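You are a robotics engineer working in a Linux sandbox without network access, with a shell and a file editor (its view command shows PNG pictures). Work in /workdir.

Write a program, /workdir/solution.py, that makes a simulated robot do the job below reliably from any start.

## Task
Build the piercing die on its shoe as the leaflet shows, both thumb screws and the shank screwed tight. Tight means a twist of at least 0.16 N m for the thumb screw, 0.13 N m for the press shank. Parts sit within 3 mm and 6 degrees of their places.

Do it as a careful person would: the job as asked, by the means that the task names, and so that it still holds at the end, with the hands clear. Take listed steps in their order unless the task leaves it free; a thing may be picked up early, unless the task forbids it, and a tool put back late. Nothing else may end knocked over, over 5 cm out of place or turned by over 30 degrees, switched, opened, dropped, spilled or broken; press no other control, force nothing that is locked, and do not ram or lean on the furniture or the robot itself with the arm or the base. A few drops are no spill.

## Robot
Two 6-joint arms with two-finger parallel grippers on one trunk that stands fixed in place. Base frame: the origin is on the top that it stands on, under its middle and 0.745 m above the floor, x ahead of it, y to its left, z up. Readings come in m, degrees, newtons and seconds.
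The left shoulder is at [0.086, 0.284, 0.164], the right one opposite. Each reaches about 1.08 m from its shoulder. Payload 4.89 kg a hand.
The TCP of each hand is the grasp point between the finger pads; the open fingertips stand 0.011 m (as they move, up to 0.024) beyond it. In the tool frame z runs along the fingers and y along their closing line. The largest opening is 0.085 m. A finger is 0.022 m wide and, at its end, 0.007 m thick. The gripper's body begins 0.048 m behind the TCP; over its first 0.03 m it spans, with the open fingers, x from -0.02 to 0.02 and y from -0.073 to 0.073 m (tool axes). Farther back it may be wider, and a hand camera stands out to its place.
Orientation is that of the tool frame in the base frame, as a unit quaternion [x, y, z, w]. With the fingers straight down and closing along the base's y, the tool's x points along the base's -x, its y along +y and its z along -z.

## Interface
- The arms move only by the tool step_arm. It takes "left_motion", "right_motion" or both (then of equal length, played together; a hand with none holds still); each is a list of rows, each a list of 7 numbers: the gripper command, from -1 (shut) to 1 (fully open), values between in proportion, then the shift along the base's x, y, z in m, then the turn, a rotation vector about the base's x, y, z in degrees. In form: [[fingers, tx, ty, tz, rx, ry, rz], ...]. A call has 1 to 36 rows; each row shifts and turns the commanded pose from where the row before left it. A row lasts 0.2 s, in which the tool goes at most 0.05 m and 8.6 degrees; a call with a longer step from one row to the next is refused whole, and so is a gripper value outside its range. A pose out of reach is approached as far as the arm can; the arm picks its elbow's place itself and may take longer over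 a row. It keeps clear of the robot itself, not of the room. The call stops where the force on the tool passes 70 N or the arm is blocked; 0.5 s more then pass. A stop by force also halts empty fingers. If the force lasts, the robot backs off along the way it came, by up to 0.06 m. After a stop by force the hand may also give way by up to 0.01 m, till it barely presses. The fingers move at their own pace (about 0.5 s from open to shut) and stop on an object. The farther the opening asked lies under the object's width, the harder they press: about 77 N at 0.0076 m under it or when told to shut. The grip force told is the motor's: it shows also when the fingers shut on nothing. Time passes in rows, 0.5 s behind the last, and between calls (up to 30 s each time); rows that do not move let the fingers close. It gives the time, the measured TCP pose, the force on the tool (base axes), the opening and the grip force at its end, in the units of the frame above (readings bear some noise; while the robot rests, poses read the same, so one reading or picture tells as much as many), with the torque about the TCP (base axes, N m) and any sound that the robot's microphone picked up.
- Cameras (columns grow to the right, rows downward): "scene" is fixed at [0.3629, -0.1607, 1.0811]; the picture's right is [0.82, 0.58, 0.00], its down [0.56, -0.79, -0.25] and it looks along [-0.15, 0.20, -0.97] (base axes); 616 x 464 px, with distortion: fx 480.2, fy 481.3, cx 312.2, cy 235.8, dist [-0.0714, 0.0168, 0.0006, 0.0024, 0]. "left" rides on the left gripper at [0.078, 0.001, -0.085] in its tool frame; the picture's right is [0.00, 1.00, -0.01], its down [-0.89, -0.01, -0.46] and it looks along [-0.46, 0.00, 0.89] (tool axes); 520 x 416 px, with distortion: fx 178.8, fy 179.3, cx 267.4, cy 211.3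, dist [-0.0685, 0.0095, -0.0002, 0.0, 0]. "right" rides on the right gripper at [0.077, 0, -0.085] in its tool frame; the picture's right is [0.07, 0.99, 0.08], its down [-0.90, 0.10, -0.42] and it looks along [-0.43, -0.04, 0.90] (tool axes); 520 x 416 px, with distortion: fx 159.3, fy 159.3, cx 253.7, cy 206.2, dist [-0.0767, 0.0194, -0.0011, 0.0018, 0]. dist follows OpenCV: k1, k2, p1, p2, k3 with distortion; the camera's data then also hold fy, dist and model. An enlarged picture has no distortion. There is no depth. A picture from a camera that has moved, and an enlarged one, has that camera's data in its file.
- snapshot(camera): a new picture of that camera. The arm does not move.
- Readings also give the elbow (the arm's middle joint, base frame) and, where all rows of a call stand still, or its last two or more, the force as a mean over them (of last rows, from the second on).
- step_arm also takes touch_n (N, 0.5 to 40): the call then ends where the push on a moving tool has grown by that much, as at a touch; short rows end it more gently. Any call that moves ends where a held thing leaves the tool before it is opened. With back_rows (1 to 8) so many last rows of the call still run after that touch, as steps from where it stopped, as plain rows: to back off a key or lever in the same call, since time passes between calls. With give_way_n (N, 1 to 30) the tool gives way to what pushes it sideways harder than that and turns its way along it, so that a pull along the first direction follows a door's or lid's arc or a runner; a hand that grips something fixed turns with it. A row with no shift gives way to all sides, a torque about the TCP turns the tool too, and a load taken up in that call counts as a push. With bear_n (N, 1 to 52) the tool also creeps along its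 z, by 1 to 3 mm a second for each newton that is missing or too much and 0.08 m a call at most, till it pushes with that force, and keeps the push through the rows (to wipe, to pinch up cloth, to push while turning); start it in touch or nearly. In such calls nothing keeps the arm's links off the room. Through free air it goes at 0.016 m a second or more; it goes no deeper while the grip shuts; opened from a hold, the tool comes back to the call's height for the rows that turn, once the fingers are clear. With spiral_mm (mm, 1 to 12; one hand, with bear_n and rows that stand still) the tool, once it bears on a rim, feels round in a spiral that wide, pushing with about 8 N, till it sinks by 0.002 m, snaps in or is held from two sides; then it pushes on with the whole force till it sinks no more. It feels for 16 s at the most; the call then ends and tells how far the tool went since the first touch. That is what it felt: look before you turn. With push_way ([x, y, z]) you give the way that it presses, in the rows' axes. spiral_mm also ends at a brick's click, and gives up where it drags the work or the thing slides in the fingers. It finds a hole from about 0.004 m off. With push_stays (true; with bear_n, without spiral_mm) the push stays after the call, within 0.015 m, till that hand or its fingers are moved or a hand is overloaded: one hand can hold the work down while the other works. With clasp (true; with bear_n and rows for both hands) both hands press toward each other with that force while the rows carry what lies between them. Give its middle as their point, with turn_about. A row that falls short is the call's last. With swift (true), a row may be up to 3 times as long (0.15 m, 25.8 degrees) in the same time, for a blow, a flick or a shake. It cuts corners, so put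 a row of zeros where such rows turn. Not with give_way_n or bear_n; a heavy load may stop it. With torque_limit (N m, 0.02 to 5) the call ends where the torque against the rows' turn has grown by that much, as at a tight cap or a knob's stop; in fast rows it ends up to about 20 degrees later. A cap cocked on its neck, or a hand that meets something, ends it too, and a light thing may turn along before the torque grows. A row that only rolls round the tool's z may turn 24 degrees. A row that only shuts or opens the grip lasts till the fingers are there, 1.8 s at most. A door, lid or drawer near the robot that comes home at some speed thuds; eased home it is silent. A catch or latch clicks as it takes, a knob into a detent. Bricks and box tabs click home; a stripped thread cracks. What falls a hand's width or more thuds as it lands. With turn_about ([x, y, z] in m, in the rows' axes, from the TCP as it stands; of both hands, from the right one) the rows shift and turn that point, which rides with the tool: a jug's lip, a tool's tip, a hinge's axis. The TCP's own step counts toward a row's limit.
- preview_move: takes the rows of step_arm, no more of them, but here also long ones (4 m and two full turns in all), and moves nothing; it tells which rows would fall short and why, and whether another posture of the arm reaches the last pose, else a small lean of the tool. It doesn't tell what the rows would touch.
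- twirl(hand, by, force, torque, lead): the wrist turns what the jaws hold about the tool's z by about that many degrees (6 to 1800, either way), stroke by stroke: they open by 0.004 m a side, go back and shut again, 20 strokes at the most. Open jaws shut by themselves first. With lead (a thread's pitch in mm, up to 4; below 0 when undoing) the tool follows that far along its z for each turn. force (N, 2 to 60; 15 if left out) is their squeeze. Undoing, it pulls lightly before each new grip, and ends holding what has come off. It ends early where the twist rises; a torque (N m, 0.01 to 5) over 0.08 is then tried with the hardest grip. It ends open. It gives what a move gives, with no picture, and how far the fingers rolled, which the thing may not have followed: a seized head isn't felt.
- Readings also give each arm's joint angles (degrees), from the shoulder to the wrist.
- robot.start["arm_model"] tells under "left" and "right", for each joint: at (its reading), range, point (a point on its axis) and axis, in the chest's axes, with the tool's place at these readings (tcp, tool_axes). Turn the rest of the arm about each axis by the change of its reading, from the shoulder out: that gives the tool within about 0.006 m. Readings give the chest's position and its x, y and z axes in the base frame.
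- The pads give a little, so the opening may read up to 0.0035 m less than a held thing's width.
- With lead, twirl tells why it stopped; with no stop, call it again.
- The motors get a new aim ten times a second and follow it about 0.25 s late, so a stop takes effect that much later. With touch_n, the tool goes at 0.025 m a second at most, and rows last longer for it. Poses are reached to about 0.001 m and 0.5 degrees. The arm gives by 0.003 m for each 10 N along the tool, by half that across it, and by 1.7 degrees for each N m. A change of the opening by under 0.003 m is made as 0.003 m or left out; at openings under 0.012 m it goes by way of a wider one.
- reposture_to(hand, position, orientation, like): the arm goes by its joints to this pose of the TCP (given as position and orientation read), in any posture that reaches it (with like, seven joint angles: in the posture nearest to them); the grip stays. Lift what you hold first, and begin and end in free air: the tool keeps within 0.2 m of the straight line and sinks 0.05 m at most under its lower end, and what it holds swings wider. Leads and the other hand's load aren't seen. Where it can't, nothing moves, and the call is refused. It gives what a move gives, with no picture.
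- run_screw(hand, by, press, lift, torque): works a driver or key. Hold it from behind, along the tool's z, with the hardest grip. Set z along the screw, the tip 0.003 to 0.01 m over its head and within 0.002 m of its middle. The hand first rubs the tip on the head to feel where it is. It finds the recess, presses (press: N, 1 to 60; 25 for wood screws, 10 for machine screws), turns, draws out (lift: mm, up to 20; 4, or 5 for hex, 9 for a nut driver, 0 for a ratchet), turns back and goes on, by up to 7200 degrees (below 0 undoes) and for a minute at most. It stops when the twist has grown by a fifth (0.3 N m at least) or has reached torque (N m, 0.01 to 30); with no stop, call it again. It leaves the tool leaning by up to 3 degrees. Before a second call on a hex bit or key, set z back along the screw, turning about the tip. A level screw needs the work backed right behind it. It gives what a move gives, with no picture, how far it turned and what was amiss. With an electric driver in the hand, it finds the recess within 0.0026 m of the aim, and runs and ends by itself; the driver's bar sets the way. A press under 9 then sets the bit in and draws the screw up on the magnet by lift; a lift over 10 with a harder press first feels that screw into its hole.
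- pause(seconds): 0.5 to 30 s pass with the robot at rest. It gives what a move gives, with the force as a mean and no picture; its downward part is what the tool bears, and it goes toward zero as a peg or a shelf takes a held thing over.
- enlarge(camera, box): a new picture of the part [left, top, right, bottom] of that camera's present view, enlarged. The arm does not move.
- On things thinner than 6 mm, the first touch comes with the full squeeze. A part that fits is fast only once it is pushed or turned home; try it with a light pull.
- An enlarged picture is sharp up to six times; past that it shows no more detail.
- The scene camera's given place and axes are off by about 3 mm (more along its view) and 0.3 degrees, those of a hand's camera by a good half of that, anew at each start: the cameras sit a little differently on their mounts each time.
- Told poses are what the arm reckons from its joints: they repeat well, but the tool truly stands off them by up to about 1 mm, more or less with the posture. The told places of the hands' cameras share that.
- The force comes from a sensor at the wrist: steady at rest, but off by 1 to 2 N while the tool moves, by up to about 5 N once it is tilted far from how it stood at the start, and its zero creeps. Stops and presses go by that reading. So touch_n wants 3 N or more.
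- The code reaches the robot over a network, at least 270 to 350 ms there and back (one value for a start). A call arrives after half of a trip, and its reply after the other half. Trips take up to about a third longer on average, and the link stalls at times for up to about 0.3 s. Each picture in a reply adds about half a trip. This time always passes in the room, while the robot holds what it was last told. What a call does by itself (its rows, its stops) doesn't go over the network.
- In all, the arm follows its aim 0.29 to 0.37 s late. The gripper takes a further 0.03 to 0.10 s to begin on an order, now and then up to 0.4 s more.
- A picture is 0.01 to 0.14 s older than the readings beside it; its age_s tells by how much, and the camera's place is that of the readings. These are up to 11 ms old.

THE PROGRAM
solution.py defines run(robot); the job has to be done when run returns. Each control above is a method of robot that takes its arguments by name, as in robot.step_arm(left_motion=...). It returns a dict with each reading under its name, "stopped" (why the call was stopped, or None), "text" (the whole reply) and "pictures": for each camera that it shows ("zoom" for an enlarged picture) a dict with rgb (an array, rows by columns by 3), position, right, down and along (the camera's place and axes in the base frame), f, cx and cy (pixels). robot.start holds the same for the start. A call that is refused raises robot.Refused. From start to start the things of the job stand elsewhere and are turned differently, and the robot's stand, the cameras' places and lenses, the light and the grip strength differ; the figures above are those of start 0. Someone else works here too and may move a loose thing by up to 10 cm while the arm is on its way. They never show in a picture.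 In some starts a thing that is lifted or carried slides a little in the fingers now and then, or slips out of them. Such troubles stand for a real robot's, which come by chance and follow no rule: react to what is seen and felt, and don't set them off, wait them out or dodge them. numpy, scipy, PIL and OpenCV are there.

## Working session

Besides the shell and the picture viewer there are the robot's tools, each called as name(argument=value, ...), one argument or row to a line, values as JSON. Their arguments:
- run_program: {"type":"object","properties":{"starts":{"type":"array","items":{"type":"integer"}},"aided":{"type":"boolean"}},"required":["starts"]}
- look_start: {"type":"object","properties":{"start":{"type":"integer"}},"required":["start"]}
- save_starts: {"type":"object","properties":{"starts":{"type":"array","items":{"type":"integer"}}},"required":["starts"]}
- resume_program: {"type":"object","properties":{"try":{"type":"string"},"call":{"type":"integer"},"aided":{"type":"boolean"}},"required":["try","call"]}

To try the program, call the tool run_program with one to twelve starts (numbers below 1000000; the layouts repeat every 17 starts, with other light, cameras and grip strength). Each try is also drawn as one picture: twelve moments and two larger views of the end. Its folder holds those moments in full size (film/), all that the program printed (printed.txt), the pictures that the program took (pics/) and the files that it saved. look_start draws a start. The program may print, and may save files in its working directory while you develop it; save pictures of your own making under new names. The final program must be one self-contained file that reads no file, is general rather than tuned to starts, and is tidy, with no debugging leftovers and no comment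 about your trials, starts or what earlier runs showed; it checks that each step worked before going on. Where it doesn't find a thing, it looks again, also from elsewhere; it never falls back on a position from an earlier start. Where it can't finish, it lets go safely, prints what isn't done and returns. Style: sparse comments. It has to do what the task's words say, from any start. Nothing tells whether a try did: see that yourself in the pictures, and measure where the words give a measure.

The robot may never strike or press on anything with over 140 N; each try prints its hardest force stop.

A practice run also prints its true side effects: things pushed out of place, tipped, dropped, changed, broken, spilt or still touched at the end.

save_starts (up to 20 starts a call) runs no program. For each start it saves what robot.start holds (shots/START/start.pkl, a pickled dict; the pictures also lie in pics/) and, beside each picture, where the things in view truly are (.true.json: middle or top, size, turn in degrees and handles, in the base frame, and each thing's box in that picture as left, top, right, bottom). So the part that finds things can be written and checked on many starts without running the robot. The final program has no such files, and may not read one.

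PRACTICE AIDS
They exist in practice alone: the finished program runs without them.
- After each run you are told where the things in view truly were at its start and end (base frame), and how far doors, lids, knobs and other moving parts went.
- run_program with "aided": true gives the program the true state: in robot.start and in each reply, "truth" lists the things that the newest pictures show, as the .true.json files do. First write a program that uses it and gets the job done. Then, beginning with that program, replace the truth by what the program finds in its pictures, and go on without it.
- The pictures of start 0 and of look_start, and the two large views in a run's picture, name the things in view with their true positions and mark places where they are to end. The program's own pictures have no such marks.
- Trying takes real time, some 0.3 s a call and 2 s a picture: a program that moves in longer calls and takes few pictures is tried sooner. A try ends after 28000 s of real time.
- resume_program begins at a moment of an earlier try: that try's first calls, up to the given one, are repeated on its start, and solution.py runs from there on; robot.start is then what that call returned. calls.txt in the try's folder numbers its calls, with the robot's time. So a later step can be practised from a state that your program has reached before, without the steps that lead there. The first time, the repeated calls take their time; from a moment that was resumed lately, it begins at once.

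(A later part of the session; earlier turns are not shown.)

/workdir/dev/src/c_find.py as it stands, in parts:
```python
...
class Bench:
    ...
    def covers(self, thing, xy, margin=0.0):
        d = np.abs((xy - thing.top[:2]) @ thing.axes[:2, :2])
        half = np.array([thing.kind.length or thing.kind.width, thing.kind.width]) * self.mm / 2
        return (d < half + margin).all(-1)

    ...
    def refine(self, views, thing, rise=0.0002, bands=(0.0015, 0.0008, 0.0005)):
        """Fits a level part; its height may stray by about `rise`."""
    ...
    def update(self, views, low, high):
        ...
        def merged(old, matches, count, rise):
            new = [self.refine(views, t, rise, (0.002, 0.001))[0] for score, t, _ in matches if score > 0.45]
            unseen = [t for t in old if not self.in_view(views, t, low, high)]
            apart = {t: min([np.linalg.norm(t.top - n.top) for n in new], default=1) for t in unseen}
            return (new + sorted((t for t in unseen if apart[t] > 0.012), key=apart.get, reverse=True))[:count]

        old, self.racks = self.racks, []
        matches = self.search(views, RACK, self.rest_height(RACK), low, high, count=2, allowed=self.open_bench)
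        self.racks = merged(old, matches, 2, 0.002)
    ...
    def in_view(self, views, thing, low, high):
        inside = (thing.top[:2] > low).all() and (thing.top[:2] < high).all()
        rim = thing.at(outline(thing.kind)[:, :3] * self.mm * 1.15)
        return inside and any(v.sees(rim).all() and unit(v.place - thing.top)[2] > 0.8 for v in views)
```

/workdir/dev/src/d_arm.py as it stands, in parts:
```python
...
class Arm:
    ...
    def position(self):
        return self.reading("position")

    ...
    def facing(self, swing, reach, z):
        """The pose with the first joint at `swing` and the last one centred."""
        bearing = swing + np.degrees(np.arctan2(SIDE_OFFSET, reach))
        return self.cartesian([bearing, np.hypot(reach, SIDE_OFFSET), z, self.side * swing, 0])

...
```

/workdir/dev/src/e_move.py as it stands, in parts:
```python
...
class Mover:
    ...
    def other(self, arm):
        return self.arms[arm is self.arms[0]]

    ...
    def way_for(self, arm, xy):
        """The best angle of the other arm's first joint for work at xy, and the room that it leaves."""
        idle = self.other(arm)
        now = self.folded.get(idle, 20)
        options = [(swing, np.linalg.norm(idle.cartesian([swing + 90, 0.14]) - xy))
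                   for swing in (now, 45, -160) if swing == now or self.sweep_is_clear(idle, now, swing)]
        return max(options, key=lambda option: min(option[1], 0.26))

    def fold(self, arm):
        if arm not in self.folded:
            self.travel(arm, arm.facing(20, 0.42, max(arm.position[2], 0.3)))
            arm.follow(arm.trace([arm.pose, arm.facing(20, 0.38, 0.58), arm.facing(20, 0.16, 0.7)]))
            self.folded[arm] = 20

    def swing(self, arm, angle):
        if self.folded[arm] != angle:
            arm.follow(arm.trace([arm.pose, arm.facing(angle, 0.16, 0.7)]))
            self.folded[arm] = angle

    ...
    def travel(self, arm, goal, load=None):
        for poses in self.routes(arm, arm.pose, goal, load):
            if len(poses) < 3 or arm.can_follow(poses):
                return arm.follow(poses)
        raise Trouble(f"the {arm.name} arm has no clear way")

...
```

```bash
cd /workdir && cat dev/src/e_move.py dev/src/f_job.py; grep "#33" runs/009_start0/log.txt
```

```text
# ---------------------------------------------------------------- getting about

WALL_BEHIND_SHOE = 0.39  # as far back as an elbow's axis may go
FLASK = np.array([-0.55, 0.39])  # in the shoe's frame
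POST_BEARING = 76  # beyond this bearing the camera post is in the way


def column(centre, radius, top):
    return np.vstack([circle(*centre, radius, z, 36)[:, :3] for z in np.arange(0, top, 0.02)])


ROBOT_BODY = np.vstack([column((0, 0), 0.056, 0.11), column((0, 0), 0.03, 0.5)] + [column(b, 0.068, 0.24) for b in BASES.values()])


class Mover:
    """Moves one arm at a time over the bench while the other stands folded upright."""

    def __init__(self, robot, bench):
        readings = dict(robot.start)
        self.arms = [Arm(robot, name, readings) for name in ("right", "left")]
        self.bench = bench
        self.folded = {}

    def other(self, arm):
        return self.arms[arm is self.arms[0]]

    def obstacles(self, without=None):
        return np.vstack([self.bench.skin(t) for t in self.bench.things() if t is not without] + [np.zeros((0, 3))])

    def sweep_is_clear(self, arm, start, end):
        """Whether the low shoulder housing passes the tall parts between these angles of the first joint."""
        points = self.obstacles()
        for point in points[points[:, 2] > 0.094]:
            bearing, distance, _ = arm.polar(point)
            if distance < 0.215 and min(start, end) + 68 < bearing < max(start, end) + 112:
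                return False
        return True

    def arm_is_clear(self, arm, pose):
        posture = arm.posture(pose)
        if posture is None or posture[1] < 0.205:
            return False
        upper, shoe = posture[2], self.bench.shoe
        if shoe is None:
            return upper[-1, 0] > -0.13
        local = shoe.local(upper)
        return local[-1, 1] < WALL_BEHIND_SHOE and np.linalg.norm(local[upper[:, 2] < 0.36, :2] - FLASK, axis=1).min() > 0.125

    def way_for(self, arm, xy):
        """The best angle of the other arm's first joint for work at xy, and the room that it leaves."""
        idle = self.other(arm)
        now = self.folded.get(idle, 20)
        options = [(swing, np.linalg.norm(idle.cartesian([swing + 90, 0.14]) - xy))
                   for swing in (now, 45, -160) if swing == now or self.sweep_is_clear(idle, now, swing)]
        return max(options, key=lambda option: min(option[1], 0.26))

    def fold(self, arm):
        if arm not in self.folded:
            self.travel(arm, arm.facing(20, 0.42, max(arm.position[2], 0.3)))
            arm.follow(arm.trace([arm.pose, arm.facing(20, 0.38, 0.58), arm.facing(20, 0.16, 0.7)]))
            self.folded[arm] = 20

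    def swing(self, arm, angle):
        if self.folded[arm] != angle:
            arm.follow(arm.trace([arm.pose, arm.facing(angle, 0.16, 0.7)]))
            self.folded[arm] = angle

    def bring_in(self, arm, xy):
        """Makes this arm the working one, with room at xy."""
        self.fold(self.other(arm))
        self.swing(self.other(arm), self.way_for(arm, xy)[0])
        if arm in self.folded:
            self.swing(arm, 20)
            arm.follow(arm.trace([arm.pose, arm.facing(20, 0.38, 0.58), arm.facing(25, 0.42, 0.3)]))
            del self.folded[arm]

    def routes(self, arm, start, goal, load=None):
        """Ways to the goal that rise, cross above the parts and around the post, and sink."""
        def gates(pose):
            bearing, distance = arm.polar(pose)[:2]
            if bearing < POST_BEARING + 3:
                return [pose]
            options = (0.33, 0.29, 0.38) if distance < 0.42 else (distance + 0.03, distance + 0.09, distance - 0.04)
            return [pose] + [arm.cartesian([POST_BEARING, d, *pose[2:]]) for d in options]

        def gap(poses, z, points):
            return min(hand_gap(np.r_[p[:2], z, p[3:]], opening, points, load) for p in poses)

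        opening, points = max(arm.asked, arm.opening), self.obstacles()
        low = min(start[2], goal[2])
        margin = min(0.02, gap([start, goal], low, ROBOT_BODY) - 0.002)
        for first in gates(start):
            for last in gates(goal):
                flat = [start] + arm.trace([start, first, last, goal])
                z = next(z for z in np.arange(low, 0.6, 0.01) if gap(flat, z, points) > 0.015)
                across = [np.r_[p[:2], max(p[2], z), p[3:]] for p in (start, first, last, goal)]
                poses = arm.trace([start] + across + [goal])
                if gap(flat, z, ROBOT_BODY) > margin and all(self.arm_is_clear(arm, p) for p in poses):
                    yield poses

    def travel(self, arm, goal, load=None):
        for poses in self.routes(arm, arm.pose, goal, load):
            if len(poses) < 3 or arm.can_follow(poses):
                return arm.follow(poses)
        raise Trouble(f"the {arm.name} arm has no clear way")

    def visit(self, arm, goal):
        self.bring_in(arm, goal[:2])
        self.travel(arm, goal)

    def yaws(self, arm, xy, given=None):
        """Tool yaws within the wrist's range at xy: any, or those along a given line."""
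        bearing, distance, _ = arm.polar(np.r_[xy, 0])
        centre = arm.side * (bearing - np.degrees(np.arcsin(min(SIDE_OFFSET / distance, 1))))
        if given is None:
            return centre + np.arange(-150, 151, 10.0), centre
        offsets = wrap(given + np.array([0, 180]) - centre)
        return centre + offsets[np.abs(offsets) < 168], centre


# ---------------------------------------------------------------- the job


@dataclass(frozen=True)
class Seat:
    """Where a part ends, in drawing units in the shoe's frame, and how far it slides on the way in."""

    kind: Kind
    x: float
    y: float
    top: float
    entry: float


def both(kind, x, top, entry):
    return [Seat(kind, side * x, 0, top, entry) for side in (-1, 1)]


LEAFLET = (both(BUTTON, PUNCH_X, 12, 12) + [Seat(PIN, x, y, 18, 12) for x, y in PIN_SEATS]
           + both(PILLAR, PILLAR_X, 84, 24) + both(RING, PILLAR_X, 18, 84) + [Seat(STRIPPER, 0, 0, 26, 66)]
           + both(SPRING, PILLAR_X, 64, 58) + [Seat(PUNCH_PLATE, 0, 0, 74, 20)] + both(PUNCH, PUNCH_X, 82, 54)
           + [Seat(TOP_PLATE, 0, 0, 88, 10)] + both(SCREW, SCREW_X, 105.5, 22) + [Seat(SHANK, 0, 0, 131, 7)])


def raised(pose, rise):
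    return pose + np.r_[0, 0, rise, 0, 0]


class Job:
    def __init__(self, robot):
        self.robot = robot
        self.bench = Bench()
        self.mover = Mover(robot, self.bench)
        self.shoe_for = {}

    # ---- getting to know the bench

    def find_shoe(self, arm):
        bench = self.bench
        for x, y, yaw in ((0.22, 0.06, 90), (0.16, 0.0, 170), (0.25, -0.04, 20)):
            self.mover.visit(arm, np.array([x, y, 0.22, yaw, 0]))
            view = arm.look(around((0.17, 0, 0.02), 0.17))
            score, shoe, scale = bench.search([view], SHOE, 0.025, (0.08, -0.1), (0.27, 0.1), np.arange(66, 115, 1.5),
                                              np.arange(0.92, 1.09, 0.02), tinted=False)[0]
            if score > 0.55:
                bench.shoe, bench.mm = shoe, bench.mm * scale
                return
        raise Trouble("the shoe was not found")

    def feel_shoe(self, arm):
        """The height of the shoe's top, by a light touch."""
        spot = self.bench.shoe.at(np.array([0, -36, 0]) * self.bench.mm)
        arm.asked = 0.0
        self.mover.travel(arm, np.r_[spot + UP * (tip_reach(0) + 0.018), arm.side * 90, 0])
        arm.jaws(0.0)
        free = arm.reading("force")[2]
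        if not arm.slide(-0.04, 0.001, touch_n=4):
            raise Trouble("the shoe was not felt")
        arm.call("pause", seconds=0.5)
        height = arm.position[2] - tip_reach(0)
        arm.slide(0.03, 0.02)
        arm.asked = WIDEST
        return height

    def calibrate(self, arm):
        """Measures the shoe and this hand's camera mount together, from views all round."""
        bench = self.bench
        self.mover.bring_in(arm, bench.shoe.top[:2])
        height = self.feel_shoe(arm)
        guess = Thing(SHOE, np.r_[bench.shoe.top[:2], height], bench.shoe.axes)
        model, views, marks = top_edges(SHOE), [], []
        for yaw, aside, rise in ((90, 0.02, 0.09), (150, 0.07, 0.17), (210, 0.03, 0.11), (30, 0.07, 0.11), (-50, 0.04, 0.13)):
            yaw *= arm.side
            self.mover.travel(arm, np.r_[guess.top + turn(yaw) @ (aside, 0, rise), yaw, 0])
            view = arm.look(guess.at(corners(SHOE) * bench.mm * 1.2))
            score, shoe, scale = bench.search([view], SHOE, height, guess.top[:2] - 0.015, guess.top[:2] + 0.015,
                                              guess.yaw + np.arange(-2, 2.1), np.arange(0.94, 1.065, 0.012), tinted=False, step=0.001)[0]
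            if score > 0.5:
                def flat(p, _=None):
                    return placed(model, (p[0], p[1], height), turn(p[2]), p[3])

                p = fit([view], flat, [*shoe.top[:2], shoe.yaw, bench.mm * scale], [0.003, 0.003, 2, 2e-5])[0]
                views.append(view)
                marks.append(view.project(flat(p)[::8, :3]))
        if len(views) < 4:
            raise Trouble(f"the {arm.name} camera did not see the shoe well enough")

        def joint(p, view):
            view.correct(p[4:])
            return placed(model, (p[0], p[1], height), turn(p[2]), p[3])

        def misses(change):
            seen = [view.project(joint(start + change * spread, view)[::8, :3]) for view in views]
            return np.r_[(np.array(seen) - marks).ravel(), change]

        start = np.r_[guess.top[:2], guess.yaw, bench.mm, np.zeros(6)]
        spread = np.array([0.02, 0.02, 5, 5e-5] + [0.002] * 3 + [0.004] * 3)
        p = start + least_squares(misses, np.zeros(10)).x * spread
        p = fit(views, joint, p, spread, (0.001, 0.0006))[0]
        arm.fix, bench.mm = p[4:], p[3]
        bench.shoe = self.shoe_for[arm] = Thing(SHOE, np.r_[p[:2], height], turn(p[2]))
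        face = bench.shoe.at(face_points(SHOE)[:, :3] * bench.mm)
        bench.white = np.median(np.vstack([sample(v.log, v.project(face)[None])[0][v.sees(face)] for v in views]), axis=0)

    def survey(self, arm):
        """Looks over the middle of the bench and the other arm's half of it."""
        mover, views = self.mover, []
        for stands, target in ((((0.27, 0.07),), (0.26, 0.04)), (((0.28, 0.32),), (0.26, 0.3)), (((0.1, 0.25), (0.14, 0.13)), (0.03, 0.21))):
            for x, y in stands:
                goal = np.array([x, arm.side * y, 0.23, arm.side * 90, 0])
                if mover.way_for(arm, goal[:2])[1] > 0.2:
                    arm.asked = WIDEST
                    mover.visit(arm, goal)
                    middle = np.array([target[0], arm.side * target[1], 0.02])
                    views.append(arm.look(around(middle, 0.18)))
                    self.bench.update(views, middle[:2] - 0.19, middle[:2] + 0.19)
                    break

    # ---- picking

    def grip_pose(self, thing, yaw, pitch):
        kind, mm = thing.kind, self.bench.mm
        pose = np.r_[thing.top - UP * kind.grip * mm / 2, yaw, pitch]
        along = tool_axes(pose)[:, 2]
        overlap = (kind.grip * mm / 2 - 0.011 * abs(np.sin(np.radians(pitch)))) / -along[2]
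        pose[:3] -= along * (tip_reach(kind.width * mm) - overlap)
        return pose

    def grasps(self, thing):
        """Ways to take the thing, best first, as (cost, arm, pose, opening)."""
        mover, kind = self.mover, thing.kind
        points, options = mover.obstacles(thing), []
        for arm in mover.arms:
            if mover.way_for(arm, thing.top[:2])[1] < 0.19:
                continue
            yaws, centre = mover.yaws(arm, thing.top[:2], thing.yaw if kind.length else None)
            for pitch in (0,) if kind.twist else (0, -10, 10, -20, 20):
                for yaw in yaws:
                    pose = self.grip_pose(thing, yaw, pitch)
                    if not all(mover.arm_is_clear(arm, raised(pose, rise)) for rise in (0, 0.04 + kind.height * self.bench.mm)):
                        continue
                    opening = kind.width * self.bench.mm + 0.012
                    gap = min(hand_gap(raised(pose, rise), opening, points) for rise in (0, 0.02))
                    body = min(hand_gap(raised(pose, rise), opening, ROBOT_BODY) for rise in (0, 0.06))
                    if gap > 0.0005 and body > 0:
                        cost = (abs(pitch) / 5 + 1.5 * (arm in mover.folded) + abs(yaw - centre) / 300
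                                + 6 * ramp(gap, 0.012, 0) ** 2 + 4 * ramp(body, 0.03, 0) ** 2)
                        options.append((cost, arm, pose, opening))
        return sorted(options, key=lambda option: option[0])

    def hover_over(self, thing):
        """Brings a hand above the thing; returns the arm and its grip pose."""
        mover, tries = self.mover, {}
        for _, arm, pose, opening in self.grasps(thing):
            key = arm, pose[4]
            tries[key] = tries.get(key, 0) + 1
            hover = raised(pose, thing.kind.grip * self.bench.mm + 0.025)
            if tries[key] > 4 or next(mover.routes(arm, arm.facing(45, 0.42, 0.2), hover), None) is None:
                continue
            mover.bring_in(arm, pose[:2])
            arm.asked = opening
            poses = next(mover.routes(arm, arm.pose, hover), None)
            if poses and arm.can_follow(poses + [pose]):
                arm.follow(poses)
                return arm, pose
        raise Trouble(f"no hand can get at the {thing.kind.name}")

    def look_at(self, arm, thing, margin=0.012):
        kind, mm = thing.kind, self.bench.mm
        if kind.length:
            return arm.look(thing.at(corners(kind) * mm + np.sign(corners(kind)) * margin))
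        return arm.look(around(thing.top, kind.width * mm / 2 + margin))

    def pick(self, kind):
        bench = self.bench
        for _ in range(5):
            things = [t for t in bench.loose if t.kind is kind]
            if not things:
                for arm in sorted(self.mover.arms, key=lambda a: a in self.mover.folded):
                    self.survey(arm)
                continue
            thing = min(things, key=lambda t: min([o[0] for o in self.grasps(t)], default=99))
            arm, pose = self.hover_over(thing)
            found = bench.find_near([self.look_at(arm, thing)], thing, 0.006, 0.001 if kind.length else 0.0002)
            bench.loose.remove(thing)
            if found is None:
                continue
            pose = self.grip_pose(found, pose[3] + wrap(found.yaw - thing.yaw), pose[4])
            arm.settle(raised(pose, kind.grip * bench.mm + 0.008))
            if arm.slide(pose[2] - arm.position[2], 0.004, touch_n=6):
                arm.slide(0.04, 0.02)
                continue
            arm.jaws(kind.width * bench.mm - 0.009)
            held = Thing(kind, (found.top - arm.position) @ arm.axes, arm.axes.T @ found.axes)
            held.top[1] = 0
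            up = unit(held.axes[:, 2] * [1, 0, 1])
            held.axes = np.column_stack([np.cross((0, 1, 0), up), (0, 1, 0), up])
            if abs(arm.opening - kind.width * bench.mm + 0.001) > 0.004:
                arm.jaws(kind.width * bench.mm + 0.012)
                arm.slide(0.04, 0.02)
                continue
            arm.slide(0.035, 0.006)
            self.look_in_hand(arm, held)
            return arm, held
        raise Trouble(f"no {kind.name} could be picked up")

    def in_world(self, arm, held):
        return Thing(held.kind, arm.position + arm.axes @ held.top, arm.axes @ held.axes)

    def look_in_hand(self, arm, held):
        skin = self.bench.skin(self.in_world(arm, held))
        return arm.look(skin + 0.012 * unit(skin - skin.mean(0)))

    # ---- placing

    def seat_for(self, arm, seat):
        shoe = self.shoe_for[arm]
        return Thing(seat.kind, shoe.at(np.array([seat.x, seat.y, seat.top]) * self.bench.mm), shoe.axes)

    def holding_pose(self, held, top, yaw):
        pose = np.r_[top, yaw, np.degrees(np.arcsin(held.axes[0, 2]))]
        pose[:3] -= tool_axes(pose) @ held.top
        return pose

    def place(self, arm, held, seat):
        bench, mover, kind = self.bench, self.mover, held.kind
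        target = self.seat_for(arm, seat)
        release = kind.width * bench.mm + 0.008
        yaws, centre = mover.yaws(arm, target.top[:2], target.yaw if kind.length else None)
        points = np.vstack([mover.obstacles(), ROBOT_BODY])
        points = points[np.linalg.norm(points[:, :2] - target.top[:2], axis=1) > 0.009]

        def cost(yaw):
            gap = hand_gap(self.holding_pose(held, target.top, yaw), release, points)
            return 6 * ramp(gap, 0.015, -0.005) ** 2 + abs(yaw - centre) / 300 + abs(yaw - arm.pose[3]) / 600

        home = self.holding_pose(held, target.top, min(yaws, key=cost))
        skin = bench.skin(held)
        entry = seat.entry * bench.mm
        mover.travel(arm, raised(home, entry + 0.02), (skin.min(0), skin.max(0)))
        arm.settle(raised(home, entry + 0.008), skin[:, 2].max())
        self.look_in_hand(arm, held)
        arm.slide(-0.014, 0.0015, touch_n=6) or arm.slide(home[2] - 0.006 - arm.position[2], 0.003, touch_n=6)
        arm.play([arm.row()] * 4, bear_n=12, push_way=[0, 0, -1])
        if kind.twist:
            self.screw(arm, held)
        else:
            arm.jaws(release)
        arm.slide(0.025 + max(kind.grip, seat.entry * (kind in (RING, SPRING))) * bench.mm, 0.012)
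        self.look_at(arm, target)
        bench.built.append(target)

    def screw(self, arm, held):
        for _ in range(4):
            reply = arm.call("twirl", hand=arm.name, by=900, force=15, torque=held.kind.twist * 1.5, lead=1.5)
            if "tight" in reply["text"] or reply["stopped"]:
                break
        arm.jaws(held.kind.width * self.bench.mm + 0.008)

    def build(self):
        self.find_shoe(self.mover.arms[0])
        for arm in self.mover.arms:
            self.calibrate(arm)
            self.survey(arm)
        for seat in LEAFLET:
            arm, held = self.pick(seat.kind)
            self.place(arm, held, seat)


def run(robot):
    Job(robot).build()
  #33 step_arm l n24 g85.0 d[-208.6, 361.4, 1.1] w[-0.1, 0.0, 179.8]  -> t69 p[268.9, 424.5, 698.9] lean[0.0, -0.1] F[0.9, -0.2, 0.8] T[0.0, 0.12, -0.01] o85.1/0 left hand out of reach, approached as far as the arm can: row 8 (row 8: the arm would meet the other arm; short by 0.005 m and 1.0 degrees)
```

```bash
cd /workdir && cat dev/hooks.py dev/build.py dev/det0.py dev/det1.py dev/hook_job.txt dev/hook_keep.txt
```

```text
# ======================= DEV HOOKS =======================
import time as _time, pickle as _pickle, traceback as _tb, functools as _ft
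np.set_printoptions(precision=4, suppress=True, linewidth=250)
class _Rec:
    def __init__(s, robot):
        s.r=robot; s.start=robot.start; s.Refused=robot.Refused; s.n=0; s.f=open('log.txt','w'); s.truth={}; s.t0=_time.time(); s.npic=0; s.items=[]; s.sim=0
        s.see(robot.start)
    def log(s,*a): print(*a,file=s.f); s.f.flush()
    def see(s,r):
        for t in r.get('truth') or []:
            k=(t['name'],*t['centre'],t['tilt'])
            if k not in s.truth:
                s.truth[k]=1; s.log('      TRUTH',t['name'],t['centre'],'yaw',t['yaw'],'tilt',t['tilt'],t['foot_top_z'])
    def __getattr__(s,name):
        def f(**k):
            s.n+=1
            try: r=getattr(s.r,name)(**k)
            except s.Refused as e:
                s.log('  #%d'%s.n,name,'REFUSED',e); raise
            h=k.get('hand') or ('left' if 'left_motion' in k else 'right' if 'right_motion' in k else s.__dict__.get('h','right')); s.h=h
            a={q:v for q,v in k.items() if not q.endswith('_motion')}; m=''
            if h+'_motion' in k:
                M=np.array(k[h+'_motion']); m='%s n%d g%.1f d%s w%s'%(h[0],len(M),(M[-1,0]+1)*42.5,np.round(M[:,1:4].sum(0)*1e3,1).tolist(),np.round(M[:,4:].sum(0),1).tolist())
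            o=''
            if h+'_position' in r:
                s.sim=r['time_s']; R=Rotation.from_quat(r[h+'_orientation']).as_matrix()
                o='t%.0f p%s lean%s F%s T%s o%.1f/%.0f'%(r['time_s'],np.round(np.array(r[h+'_position'])*1e3,1).tolist(),np.round(np.degrees(R[:2,2]),1).tolist(),r[h+'_force'],r[h+'_ft_torque'],r[h+'_opening']*1e3,r[h+'_finger_force'])
            extra=[l for l in r['text'].split('\n') if not l.startswith(('time_s','left_','right_','chest','left joints','right joints')) and 'times; it has' not in l]
            if r.get('pictures'): s.npic+=1; o+=' PIC%d'%s.npic
            s.log('  #%d'%s.n,name,m,a or '','->',o,' | '.join(extra)); s.see(r); s.last=r
            return r
        return f
def _fmt(x):
    if isinstance(x,Thing): return '<%s %s yaw%.1f up%s>'%(x.kind.name,np.round(x.top*1e3,1).tolist(),x.yaw,np.round(x.axes[:,2],3).tolist())
    if isinstance(x,Kind): return x.name
    if isinstance(x,Arm): return x.name
    if isinstance(x,View): return 'PIC%d'%x.n
    if isinstance(x,Seat): return 'seat(%s %g %g)'%(x.kind.name,x.x,x.y)
    if isinstance(x,(list,tuple)): return '['+', '.join(_fmt(y) for y in x[:6])+']'
    if isinstance(x,np.ndarray): return str(x) if x.size<8 else 'array'
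    if isinstance(x,float): return '%.4g'%x
    return str(x)
def _plain(x):
    if isinstance(x,Thing): return ('Thing',x.kind.name,x.top.copy(),x.axes.copy())
    if isinstance(x,Kind): return ('Kind',x.name)
    if isinstance(x,View): return ('View',x.n,x.fix0,x.hulls0)
    if isinstance(x,Arm): return ('Arm',x.name,x.position,x.axes,x.opening)
    if isinstance(x,(list,tuple)): return [_plain(y) for y in x]
    if isinstance(x,dict): return {k:_plain(v) for k,v in x.items() if isinstance(k,str)}
    if isinstance(x,Seat): return _fmt(x)
    return None if callable(x) else x
def _wrap(cls,name,keep=False):
    if not hasattr(cls,name): return
    g=getattr(cls,name)
    def f(self,*a,**k):
        _R.log('>',name,*[_fmt(x) for x in a],'[real %.0f]'%(_time.time()-_R.t0))
        if keep: item=dict(name=name,call=_R.n,args=_plain(a),kw=_plain(k),bench=_plain(vars(_J.bench)),truth=_R.last.get('truth')); _R.items.append(item)
        try: r=g(self,*a,**k)
        except Trouble as e:
            _R.log('!',name,'TROUBLE',e); raise
        if keep: item['result']=_plain(r)
        if r is not None or keep: _R.log('<',name,_fmt(r))
        if name=='calibrate': _R.log('< shoe',_fmt(self.bench.shoe),'mm',self.bench.mm,'fix',a[0].fix)
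        if name=='update': _R.log('< loose',len(self.racks),len(self.loose),' '.join('%s(%d,%d)'%(t.kind.name.split()[-1],*(t.top[:2]*1e3)) for t in self.loose))
        return r
    setattr(cls,name,f)
_vi=View.__init__
def _vinit(self,picture,fix,hulls=()):
    _vi(self,picture,fix,hulls); self.n=_R.npic; self.fix0=np.array(fix); self.hulls0=np.array(hulls)
View.__init__=_vinit
_ji=Job.__init__
def _jinit(self,robot):
    global _J
    _J=self; _ji(self,robot)
Job.__init__=_jinit
for _n in HOOK_JOB: _wrap(Job,_n)
for _n in HOOK_KEEP: _wrap(Job,_n,True); _wrap(Bench,_n,True)
_run=run
def run(robot):
    global _R
    _R=_Rec(robot)
    try: _run(_R)
    except Exception: _R.log(_tb.format_exc()); print(_tb.format_exc()[-300:])
    finally:
        _pickle.dump(_R.items,open('items.pkl','wb')); _R.log('END real %.0f sim %.0f'%(_time.time()-_R.t0,_R.sim))
import sys, glob
s=''.join(open(f).read() for f in sorted(glob.glob('/workdir/dev/src/*.py')))
open('/workdir/dev/main.py','w').write(s)
if 'final' not in sys.argv:
    h=open('/workdir/dev/hooks.py').read()
    h=h.replace('HOOK_JOB',repr(open('/workdir/dev/hook_job.txt').read().split())).replace('HOOK_KEEP',repr(open('/workdir/dev/hook_keep.txt').read().split()))
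    s+=h
    for extra in sys.argv[1:]: s+='\n'+open(extra).read()
open('/workdir/solution.py','w').write(s)
compile(s,'solution.py','exec')
import pickle, time, sys
for f in ('a_parts','b_vision'): exec(open(f'dev/src/{f}.py').read())
np.set_printoptions(precision=2,suppress=True,linewidth=200)
def top_edges(kind):
    edges=[circle(x,y,r,-d) for x,y,r,d in kind.rims]
    if kind.length:
        c=np.array([[-1,-1,0],[1,-1,0],[1,1,0],[-1,1,0]])*[kind.length/2,kind.width/2,0]
        edges+=[line(c[i-1],c[i],int(np.linalg.norm(c[i]-c[i-1])/2)) for i in range(4)]
    return np.vstack(edges)
CAL={0:([156.32,6.97],89.1,1.013,[1.45,-2.25,0.37],[0.01,-0.08,0.22],22.79),1:([137.04,-5.84],84.5,.9799,[1.24,-1.29,-0.03],[0.04,-0.17,-0.2],21.79),2:([168.09,-3.2],95.5,1.008,[0.91,-4.07,0.5],[0.03,0.06,-0.05],20.71),3:([145.64,6.43],92,.987,[2.79,1.03,1.28],[.12,.25,-.04],23.38),4:([145.14,27.6],88.6,1.025,[-1.38,-.13,-2.65],[-.04,.06,-.09],24.88),5:([139.94,17.61],90.6,1.0479,[.42,-2.31,-1.6],[.1,-.11,-.11],25.55),6:([192.75,23.95],96.5,1.0371,[1,.64,-.3],[.13,-.05,-.14],29.01),7:([150.85,-15.06],95.2,1.0411,[2.27,.38,.97],[.08,.05,.01],24.67),8:([133.98,16.79],95.2,.9925,[-2.74,2.08,1.03],[.11,-.02,.07],26.86)}
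def load(s):
    R=pickle.load(open(f'runs/006_start{s}/rec.pkl','rb'))
    c=CAL[s]; fix=np.r_[np.array(c[3])*1e-3,np.radians(c[4])]; k=c[2]*.943e-3
    V=[View(r['pic'],fix) for r in R if r['zoom'] and r['tag'] in 'ABCDE']
    T={(t['name'],*t['centre']):t for r in R for t in r['truth']}
    return V,k,c[5]*1e-3-32*k,list(T.values()),c
if __name__=='__main__':
  import collections
  F=collections.defaultdict(list); crops=collections.defaultdict(list)
  for s in range(9):
    V,k,z0,T,c=load(s)
    pl=Plane(V,z0+32*k,np.array(c[0])*1e-3-0.008,np.array(c[0])*1e-3+0.008,0.001); white=np.median(pl.log.reshape(-1,3),0)
    tz0=[t for t in T if t['name']=='die button'][0]['foot_top_z'][0]
    for t in T:
        kind=[K for K in KIT if K.name==t['name']][0]; ce=np.array(t['centre'][:2]); h=0.1 if kind.length else 0.022
        pl=Plane(V,z0+t['foot_top_z'][1]-tz0,ce-h,ce+h,0.0008)
        m=pl.match(placed(top_edges(kind),0,turn(t['yaw']),k)); i=np.unravel_index(m.argmax(),m.shape)
        r=(kind.rims[0][2]+kind.rims[1][2])/2 if kind in(BUTTON,RING,SPRING) else 3 if not kind.length else 15
        pts=placed(circle(0,0,r),0,turn(0),k)
        col=np.array([pl.gather(np.ascontiguousarray(pl.log[...,j]),pts,1)[i] for j in range(3)])-white
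        F[kind.name].append([m[i],*(pl.xy[i]-ce)*1e3,col[0]-col[1],col[1]-col[2],col.mean()])
        if not kind.length: crops[kind.name].append(cv2.resize((np.exp(pl.log)-25).clip(0,255).astype(np.uint8)[:,:,::-1],(80,80)))
    print(s,np.exp(white)-25)
  for n,f in F.items():
    f=np.array(f); g=f[f[:,0]>0.25]; print(n,len(f),len(g),'min',g.min(0),'med',np.median(g,0),'max',g.max(0))
  o=np.zeros((80*len(crops),80*18,3),np.uint8)
  for i,L in enumerate(crops.values()):
    for j,c in enumerate(L[:18]): o[80*i:80*i+80,80*j:80*j+80]=c
  cv2.imwrite('dev/t.png',o)
import pickle, time, sys
src=open('dev/det0.py').read(); exec(src[:src.index("if __name__")])
for f in ('c_find','d_arm'): exec(open(f'dev/src/{f}.py').read())
for s in range(9):
    V,k,z0,T,c=load(s)
    b=Bench(); b.mm=k; b.shoe=Thing(SHOE,np.r_[c[0],c[5]]*1e-3,turn(c[1]))
    pl=Plane(V,z0+32*k,np.array(c[0])*1e-3-0.008,np.array(c[0])*1e-3+0.008,0.001); b.white=np.median(pl.log.reshape(-1,3),0)
    o=b.search; L=[]
    def srch(views,kind,*a,count=1,**k):
        r=o(views,kind,*a,count=count+1,**k); L.append(kind.name.split()[-1][:4]+' '+'/'.join('%d'%(100*x[0]) for x in r[-2:])); return r[:count]
    b.search=srch
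    t=time.time(); b.update(V,(-0.13,-0.48),(0.43,0.48))
    miss=[t['name'] for t in T if not any(x.kind.name==t['name'] and np.linalg.norm(x.top[:2]-t['centre'][:2])<0.003 for x in b.loose)]
    print(s,'%.1fs'%(time.time()-t),len(b.loose),miss,' '.join(L))
    if s<3:
      for r in b.racks:
        rr,q=b.refine(V,r,0.004); print('   rack h %.1f'%((rr.top[2]-z0)/k),[(x.kind.name.split()[-1],*np.round(r.local(x.top)[:2]/k,1).tolist()) for x in b.loose if b.covers(r,x.top[:2])])
find_shoe feel_shoe calibrate survey hover_over pick place screw
update find_near look_in_hand look_at
```

```bash
cd /workdir && python3 - <<'E'
import re
p='dev/src/e_move.py'; s=open(p).read()
s=s.replace('''        self.fold(self.other(arm))
        self.swing(self.other(arm), self.way_for(arm, xy)[0])
''','''        idle = self.other(arm)
        self.fold(idle)
        angle = self.way_for(arm, xy)[0]
        if angle != self.folded[idle] and np.linalg.norm(arm.position[:2] - idle.base) < 0.45:
            self.travel(arm, arm.facing(25, 0.42, 0.23))
        self.swing(idle, angle)
''')
open(p,'w').write(s)
p='dev/src/c_find.py'; s=open(p).read()
s=s.replace('''            new = [self.refine(views, t, rise, (0.002, 0.001))[0] for score, t, _ in matches if score > 0.45]
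            unseen = [t for t in old if not self.in_view(views, t, low, high)]
            apart = {t: min([np.linalg.norm(t.top - n.top) for n in new], default=1) for t in unseen}
            return (new + sorted((t for t in unseen if apart[t] > 0.012), key=apart.get, reverse=True))[:count]
''','''            new = [self.refine(views, t, rise, (0.002, 0.001))[0] for score, t, _ in matches if score > 0.45]
            kept = []
            for thing in new + [t for t in old if not self.in_view(views, t, low, high)]:
                if not any(self.covers(k, thing.top[:2], 0.003) for k in kept):
                    kept.append(thing)
            return kept[:count]
''')
open(p,'w').write(s)
E
python3 dev/build.py
```

```text
(no output)
```

run_program(
  starts=[0,2,11],
  aided=true,
)

```text
start 0: the program ran to its end; ended at 766 s after 359 calls; force stops 0; side effects: none; picture: runs/010_start0/film.png
truly, at the start (base frame, m): guide pillar middle [0.225, -0.335, 0.052], turned 137.0 degrees; die button middle [0.204, -0.139, 0.006], turned 107.0 degrees; spacer ring middle [0.274, 0.027, 0.004], turned 89.0 degrees; die spring middle [0.266, -0.054, 0.013], turned 86.0 degrees; piercing punch middle [0.235, 0.193, 0.03], turned 38.0 degrees; guide pillar middle [0.231, -0.278, 0.052], turned -24.0 degrees; die button middle [0.086, 0.227, 0.006], turned 70.0 degrees; spacer ring middle [0.317, 0.09, 0.004], turned 50.0 degrees; die spring middle [0.014, 0.281, 0.013], turned 112.0 degrees; piercing punch middle [0.28, 0.177, 0.03], turned 177.0 degrees; gauge pin middle [0.237, -0.221, 0.015], turned -24.0 degrees; gauge pin middle [0.278, -0.283, 0.015], turned 180.0 degrees; gauge pin middle [0.284, -0.226, 0.015], turned 7.0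 degrees; stripper plate middle [0.08, -0.141, 0.02], turned -51.0 degrees; punch plate middle [-0.025, -0.177, 0.021], turned -80.0 degrees; top plate middle [0.024, 0.179, 0.002], turned 120.0 degrees
truly, at the end (base frame, m): guide pillar middle [0.155, -0.058, 0.052], turned 143.0 degrees; die button middle [0.156, -0.017, 0.034], turned 110.0 degrees; spacer ring middle [0.274, 0.027, 0.004], turned 89.0 degrees; die spring middle [0.266, -0.054, 0.013], turned 86.0 degrees; piercing punch middle [0.235, 0.193, 0.03], turned 38.0 degrees; guide pillar middle [0.232, -0.284, 0.052], turned -23.0 degrees; die button middle [0.156, 0.03, 0.032], turned 55.0 degrees; spacer ring middle [0.317, 0.09, 0.004], turned 50.0 degrees; die spring middle [0.014, 0.281, 0.013], turned 112.0 degrees; piercing punch middle [0.28, 0.177, 0.03], turned 177.0 degrees; gauge pin middle [0.192, -0.035, 0.027], turned -20.0 degrees; gauge pin middle [0.12, 0.007, 0.027], turned -127.0 degrees; gauge pin middle [0.193, 0.047, 0.027], turned 11.0 degrees; stripper plate middle [0.08, -0.141, 0.02], turned -51.0 degrees; punch plate middle [-0.025, -0.177, 0.021], turned -80.0 degrees; top plate middle [0.024, 0.179, 0.002], turned 120.0 degrees
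 self.pick(seat.kind)
                ~~~~~~~~~^^^^^^^^^^^
  File "solution.py", line 1085, in f
    try: r=g(self,*a,**k)
           ~^^^^^^^^^^^^^
  File "solution.py", line 959, in pick
    raise Trouble(f"no {kind.name} could be picked up")
<run_path>.Trouble: no guide pillar could be picked up

start 2: the program ran to its end; ended at 1315 s after 528 calls; force stops 0; side effects: none; picture: runs/010_start2/film.png
truly, at the start (base frame, m): guide pillar middle [0.268, -0.283, 0.051], turned -175.0 degrees; die button middle [0.155, 0.147, 0.005], turned 68.0 degrees; spacer ring middle [0.236, -0.144, 0.002], turned 150.0 degrees; die spring middle [0.352, 0.01, 0.012], turned 99.0 degrees; piercing punch middle [0.226, 0.201, 0.029], turned -163.0 degrees; guide pillar middle [0.277, -0.226, 0.051], turned -28.0 degrees; die button middle [0.277, 0.103, 0.005], turned 92.0 degrees; spacer ring middle [0.323, 0.089, 0.002], turned 104.0 degrees; die spring middle [0.077, 0.163, 0.012], turned 139.0 degrees; piercing punch middle [0.274, 0.196, 0.029], turned 13.0 degrees; gauge pin middle [0.285, -0.17, 0.014], turned -160.0 degrees; gauge pin middle [0.324, -0.233, 0.014], turned 66.0 degrees; gauge pin middle [0.332, -0.177, 0.014], turned 160.0 degrees; stripper plate middle [0.05, -0.205, 0.018], turned -76.0 degrees; punch plate middle [0.124, -0.176, 0.019], turned -70.0 degrees; top plate middle [-0.027, 0.155, 0.001], turned 131.0 degrees
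truly, at the end (base frame, m): guide pillar middle [0.162, 0.061, 0.051], turned -163.0 degrees; die spring middle [0.174, -0.067, 0.067], turned 77.0 degrees; guide pillar middle [0.174, -0.067, 0.051], turned -30.0 degrees; die spring middle [0.162, 0.061, 0.067], turned 140.0 degrees; gauge pin middle [0.208, -0.04, 0.026], turned -50.0 degrees; gauge pin middle [0.2, 0.042, 0.026], turned 63.0 degrees; gauge pin middle [0.132, -0.006, 0.026], turned 111.0 degrees; stripper plate middle [0.168, -0.003, 0.045], turned -84.0 degrees; punch plate middle [0.168, -0.004, 0.09], turned -85.0 degrees; top plate middle [0.168, -0.003, 0.101], turned 94.0 degrees; thumb screw middle [0.164, 0.04, 0.108], turned -64.0 degrees; thumb screw middle [0.171, -0.047, 0.108], turned 143.0 degrees; press shank middle [0.168, -0.003, 0.124], turned -104.0 degrees; plate rest middle [0.094, -0.181, 0.004], turned 113.0 degrees; pillar block middle [0.3, -0.23, 0.003], turned 82.0 degrees; punch block middle [0.255, 0.255, 0.004], turned 85.0 degrees

start 11: the program ran to its end; ended at 1367 s after 548 calls; force stops 0; side effects: none; picture: runs/010_start11/film.png
truly, at the start (base frame, m): guide pillar middle [0.206, -0.287, 0.058], turned -138.0 degrees; die button middle [0.324, -0.057, 0.011], turned 90.0 degrees; spacer ring middle [0.279, -0.018, 0.009], turned 93.0 degrees; die spring middle [0.18, 0.17, 0.018], turned 106.0 degrees; piercing punch middle [0.245, 0.196, 0.035], turned 149.0 degrees; guide pillar middle [0.195, -0.23, 0.058], turned 157.0 degrees; die button middle [0.072, 0.298, 0.011], turned 145.0 degrees; spacer ring middle [0.33, 0.145, 0.009], turned 88.0 degrees; die spring middle [0.332, -0.001, 0.018], turned 98.0 degrees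; piercing punch middle [0.291, 0.211, 0.035], turned 161.0 degrees; gauge pin middle [0.184, -0.174, 0.02], turned 178.0 degrees; gauge pin middle [0.242, -0.221, 0.02], turned -34.0 degrees; gauge pin middle [0.231, -0.164, 0.02], turned 68.0 degrees; stripper plate middle [0.024, -0.156, 0.025], turned -77.0 degrees; punch plate middle [0.097, -0.143, 0.026], turned 102.0 degrees; top plate middle [0.043, 0.217, 0.007], turned 90.0 degrees
truly, at the end (base frame, m): guide pillar middle [0.155, 0.088, 0.058], turned -117.0 degrees; die button middle [0.164, -0.002, 0.036], turned 79.0 degrees; spacer ring middle [0.155, 0.088, 0.039], turned 37.0 degrees; die spring middle [0.155, 0.088, 0.074], turned 28.0 degrees; piercing punch middle [0.16, 0.047, 0.081], turned 174.0 degrees; guide pillar middle [0.169, -0.042, 0.058], turned 158.0 degrees; spacer ring middle [0.169, -0.043, 0.039], turned 24.0 degrees; die spring middle [0.169, -0.042, 0.074], turned 61.0 degrees; piercing punch middle [0.164, -0.001, 0.081], turned 174.0 degrees; gauge pin middle [0.202, -0.015, 0.033], turned 137.0 degrees; gauge pin middle [0.193, 0.068, 0.033], turned -42.0 degrees; gauge pin middle [0.125, 0.018, 0.033], turned 123.0 degrees; stripper plate middle [0.162, 0.023, 0.052], turned -84.0 degrees; punch plate middle [0.162, 0.023, 0.097], turned 95.0 degrees; top plate middle [0.161, 0.023, 0.109], turned 95.0 degrees; thumb screw middle [0.158, 0.067, 0.116], turned -55.0 degrees
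```

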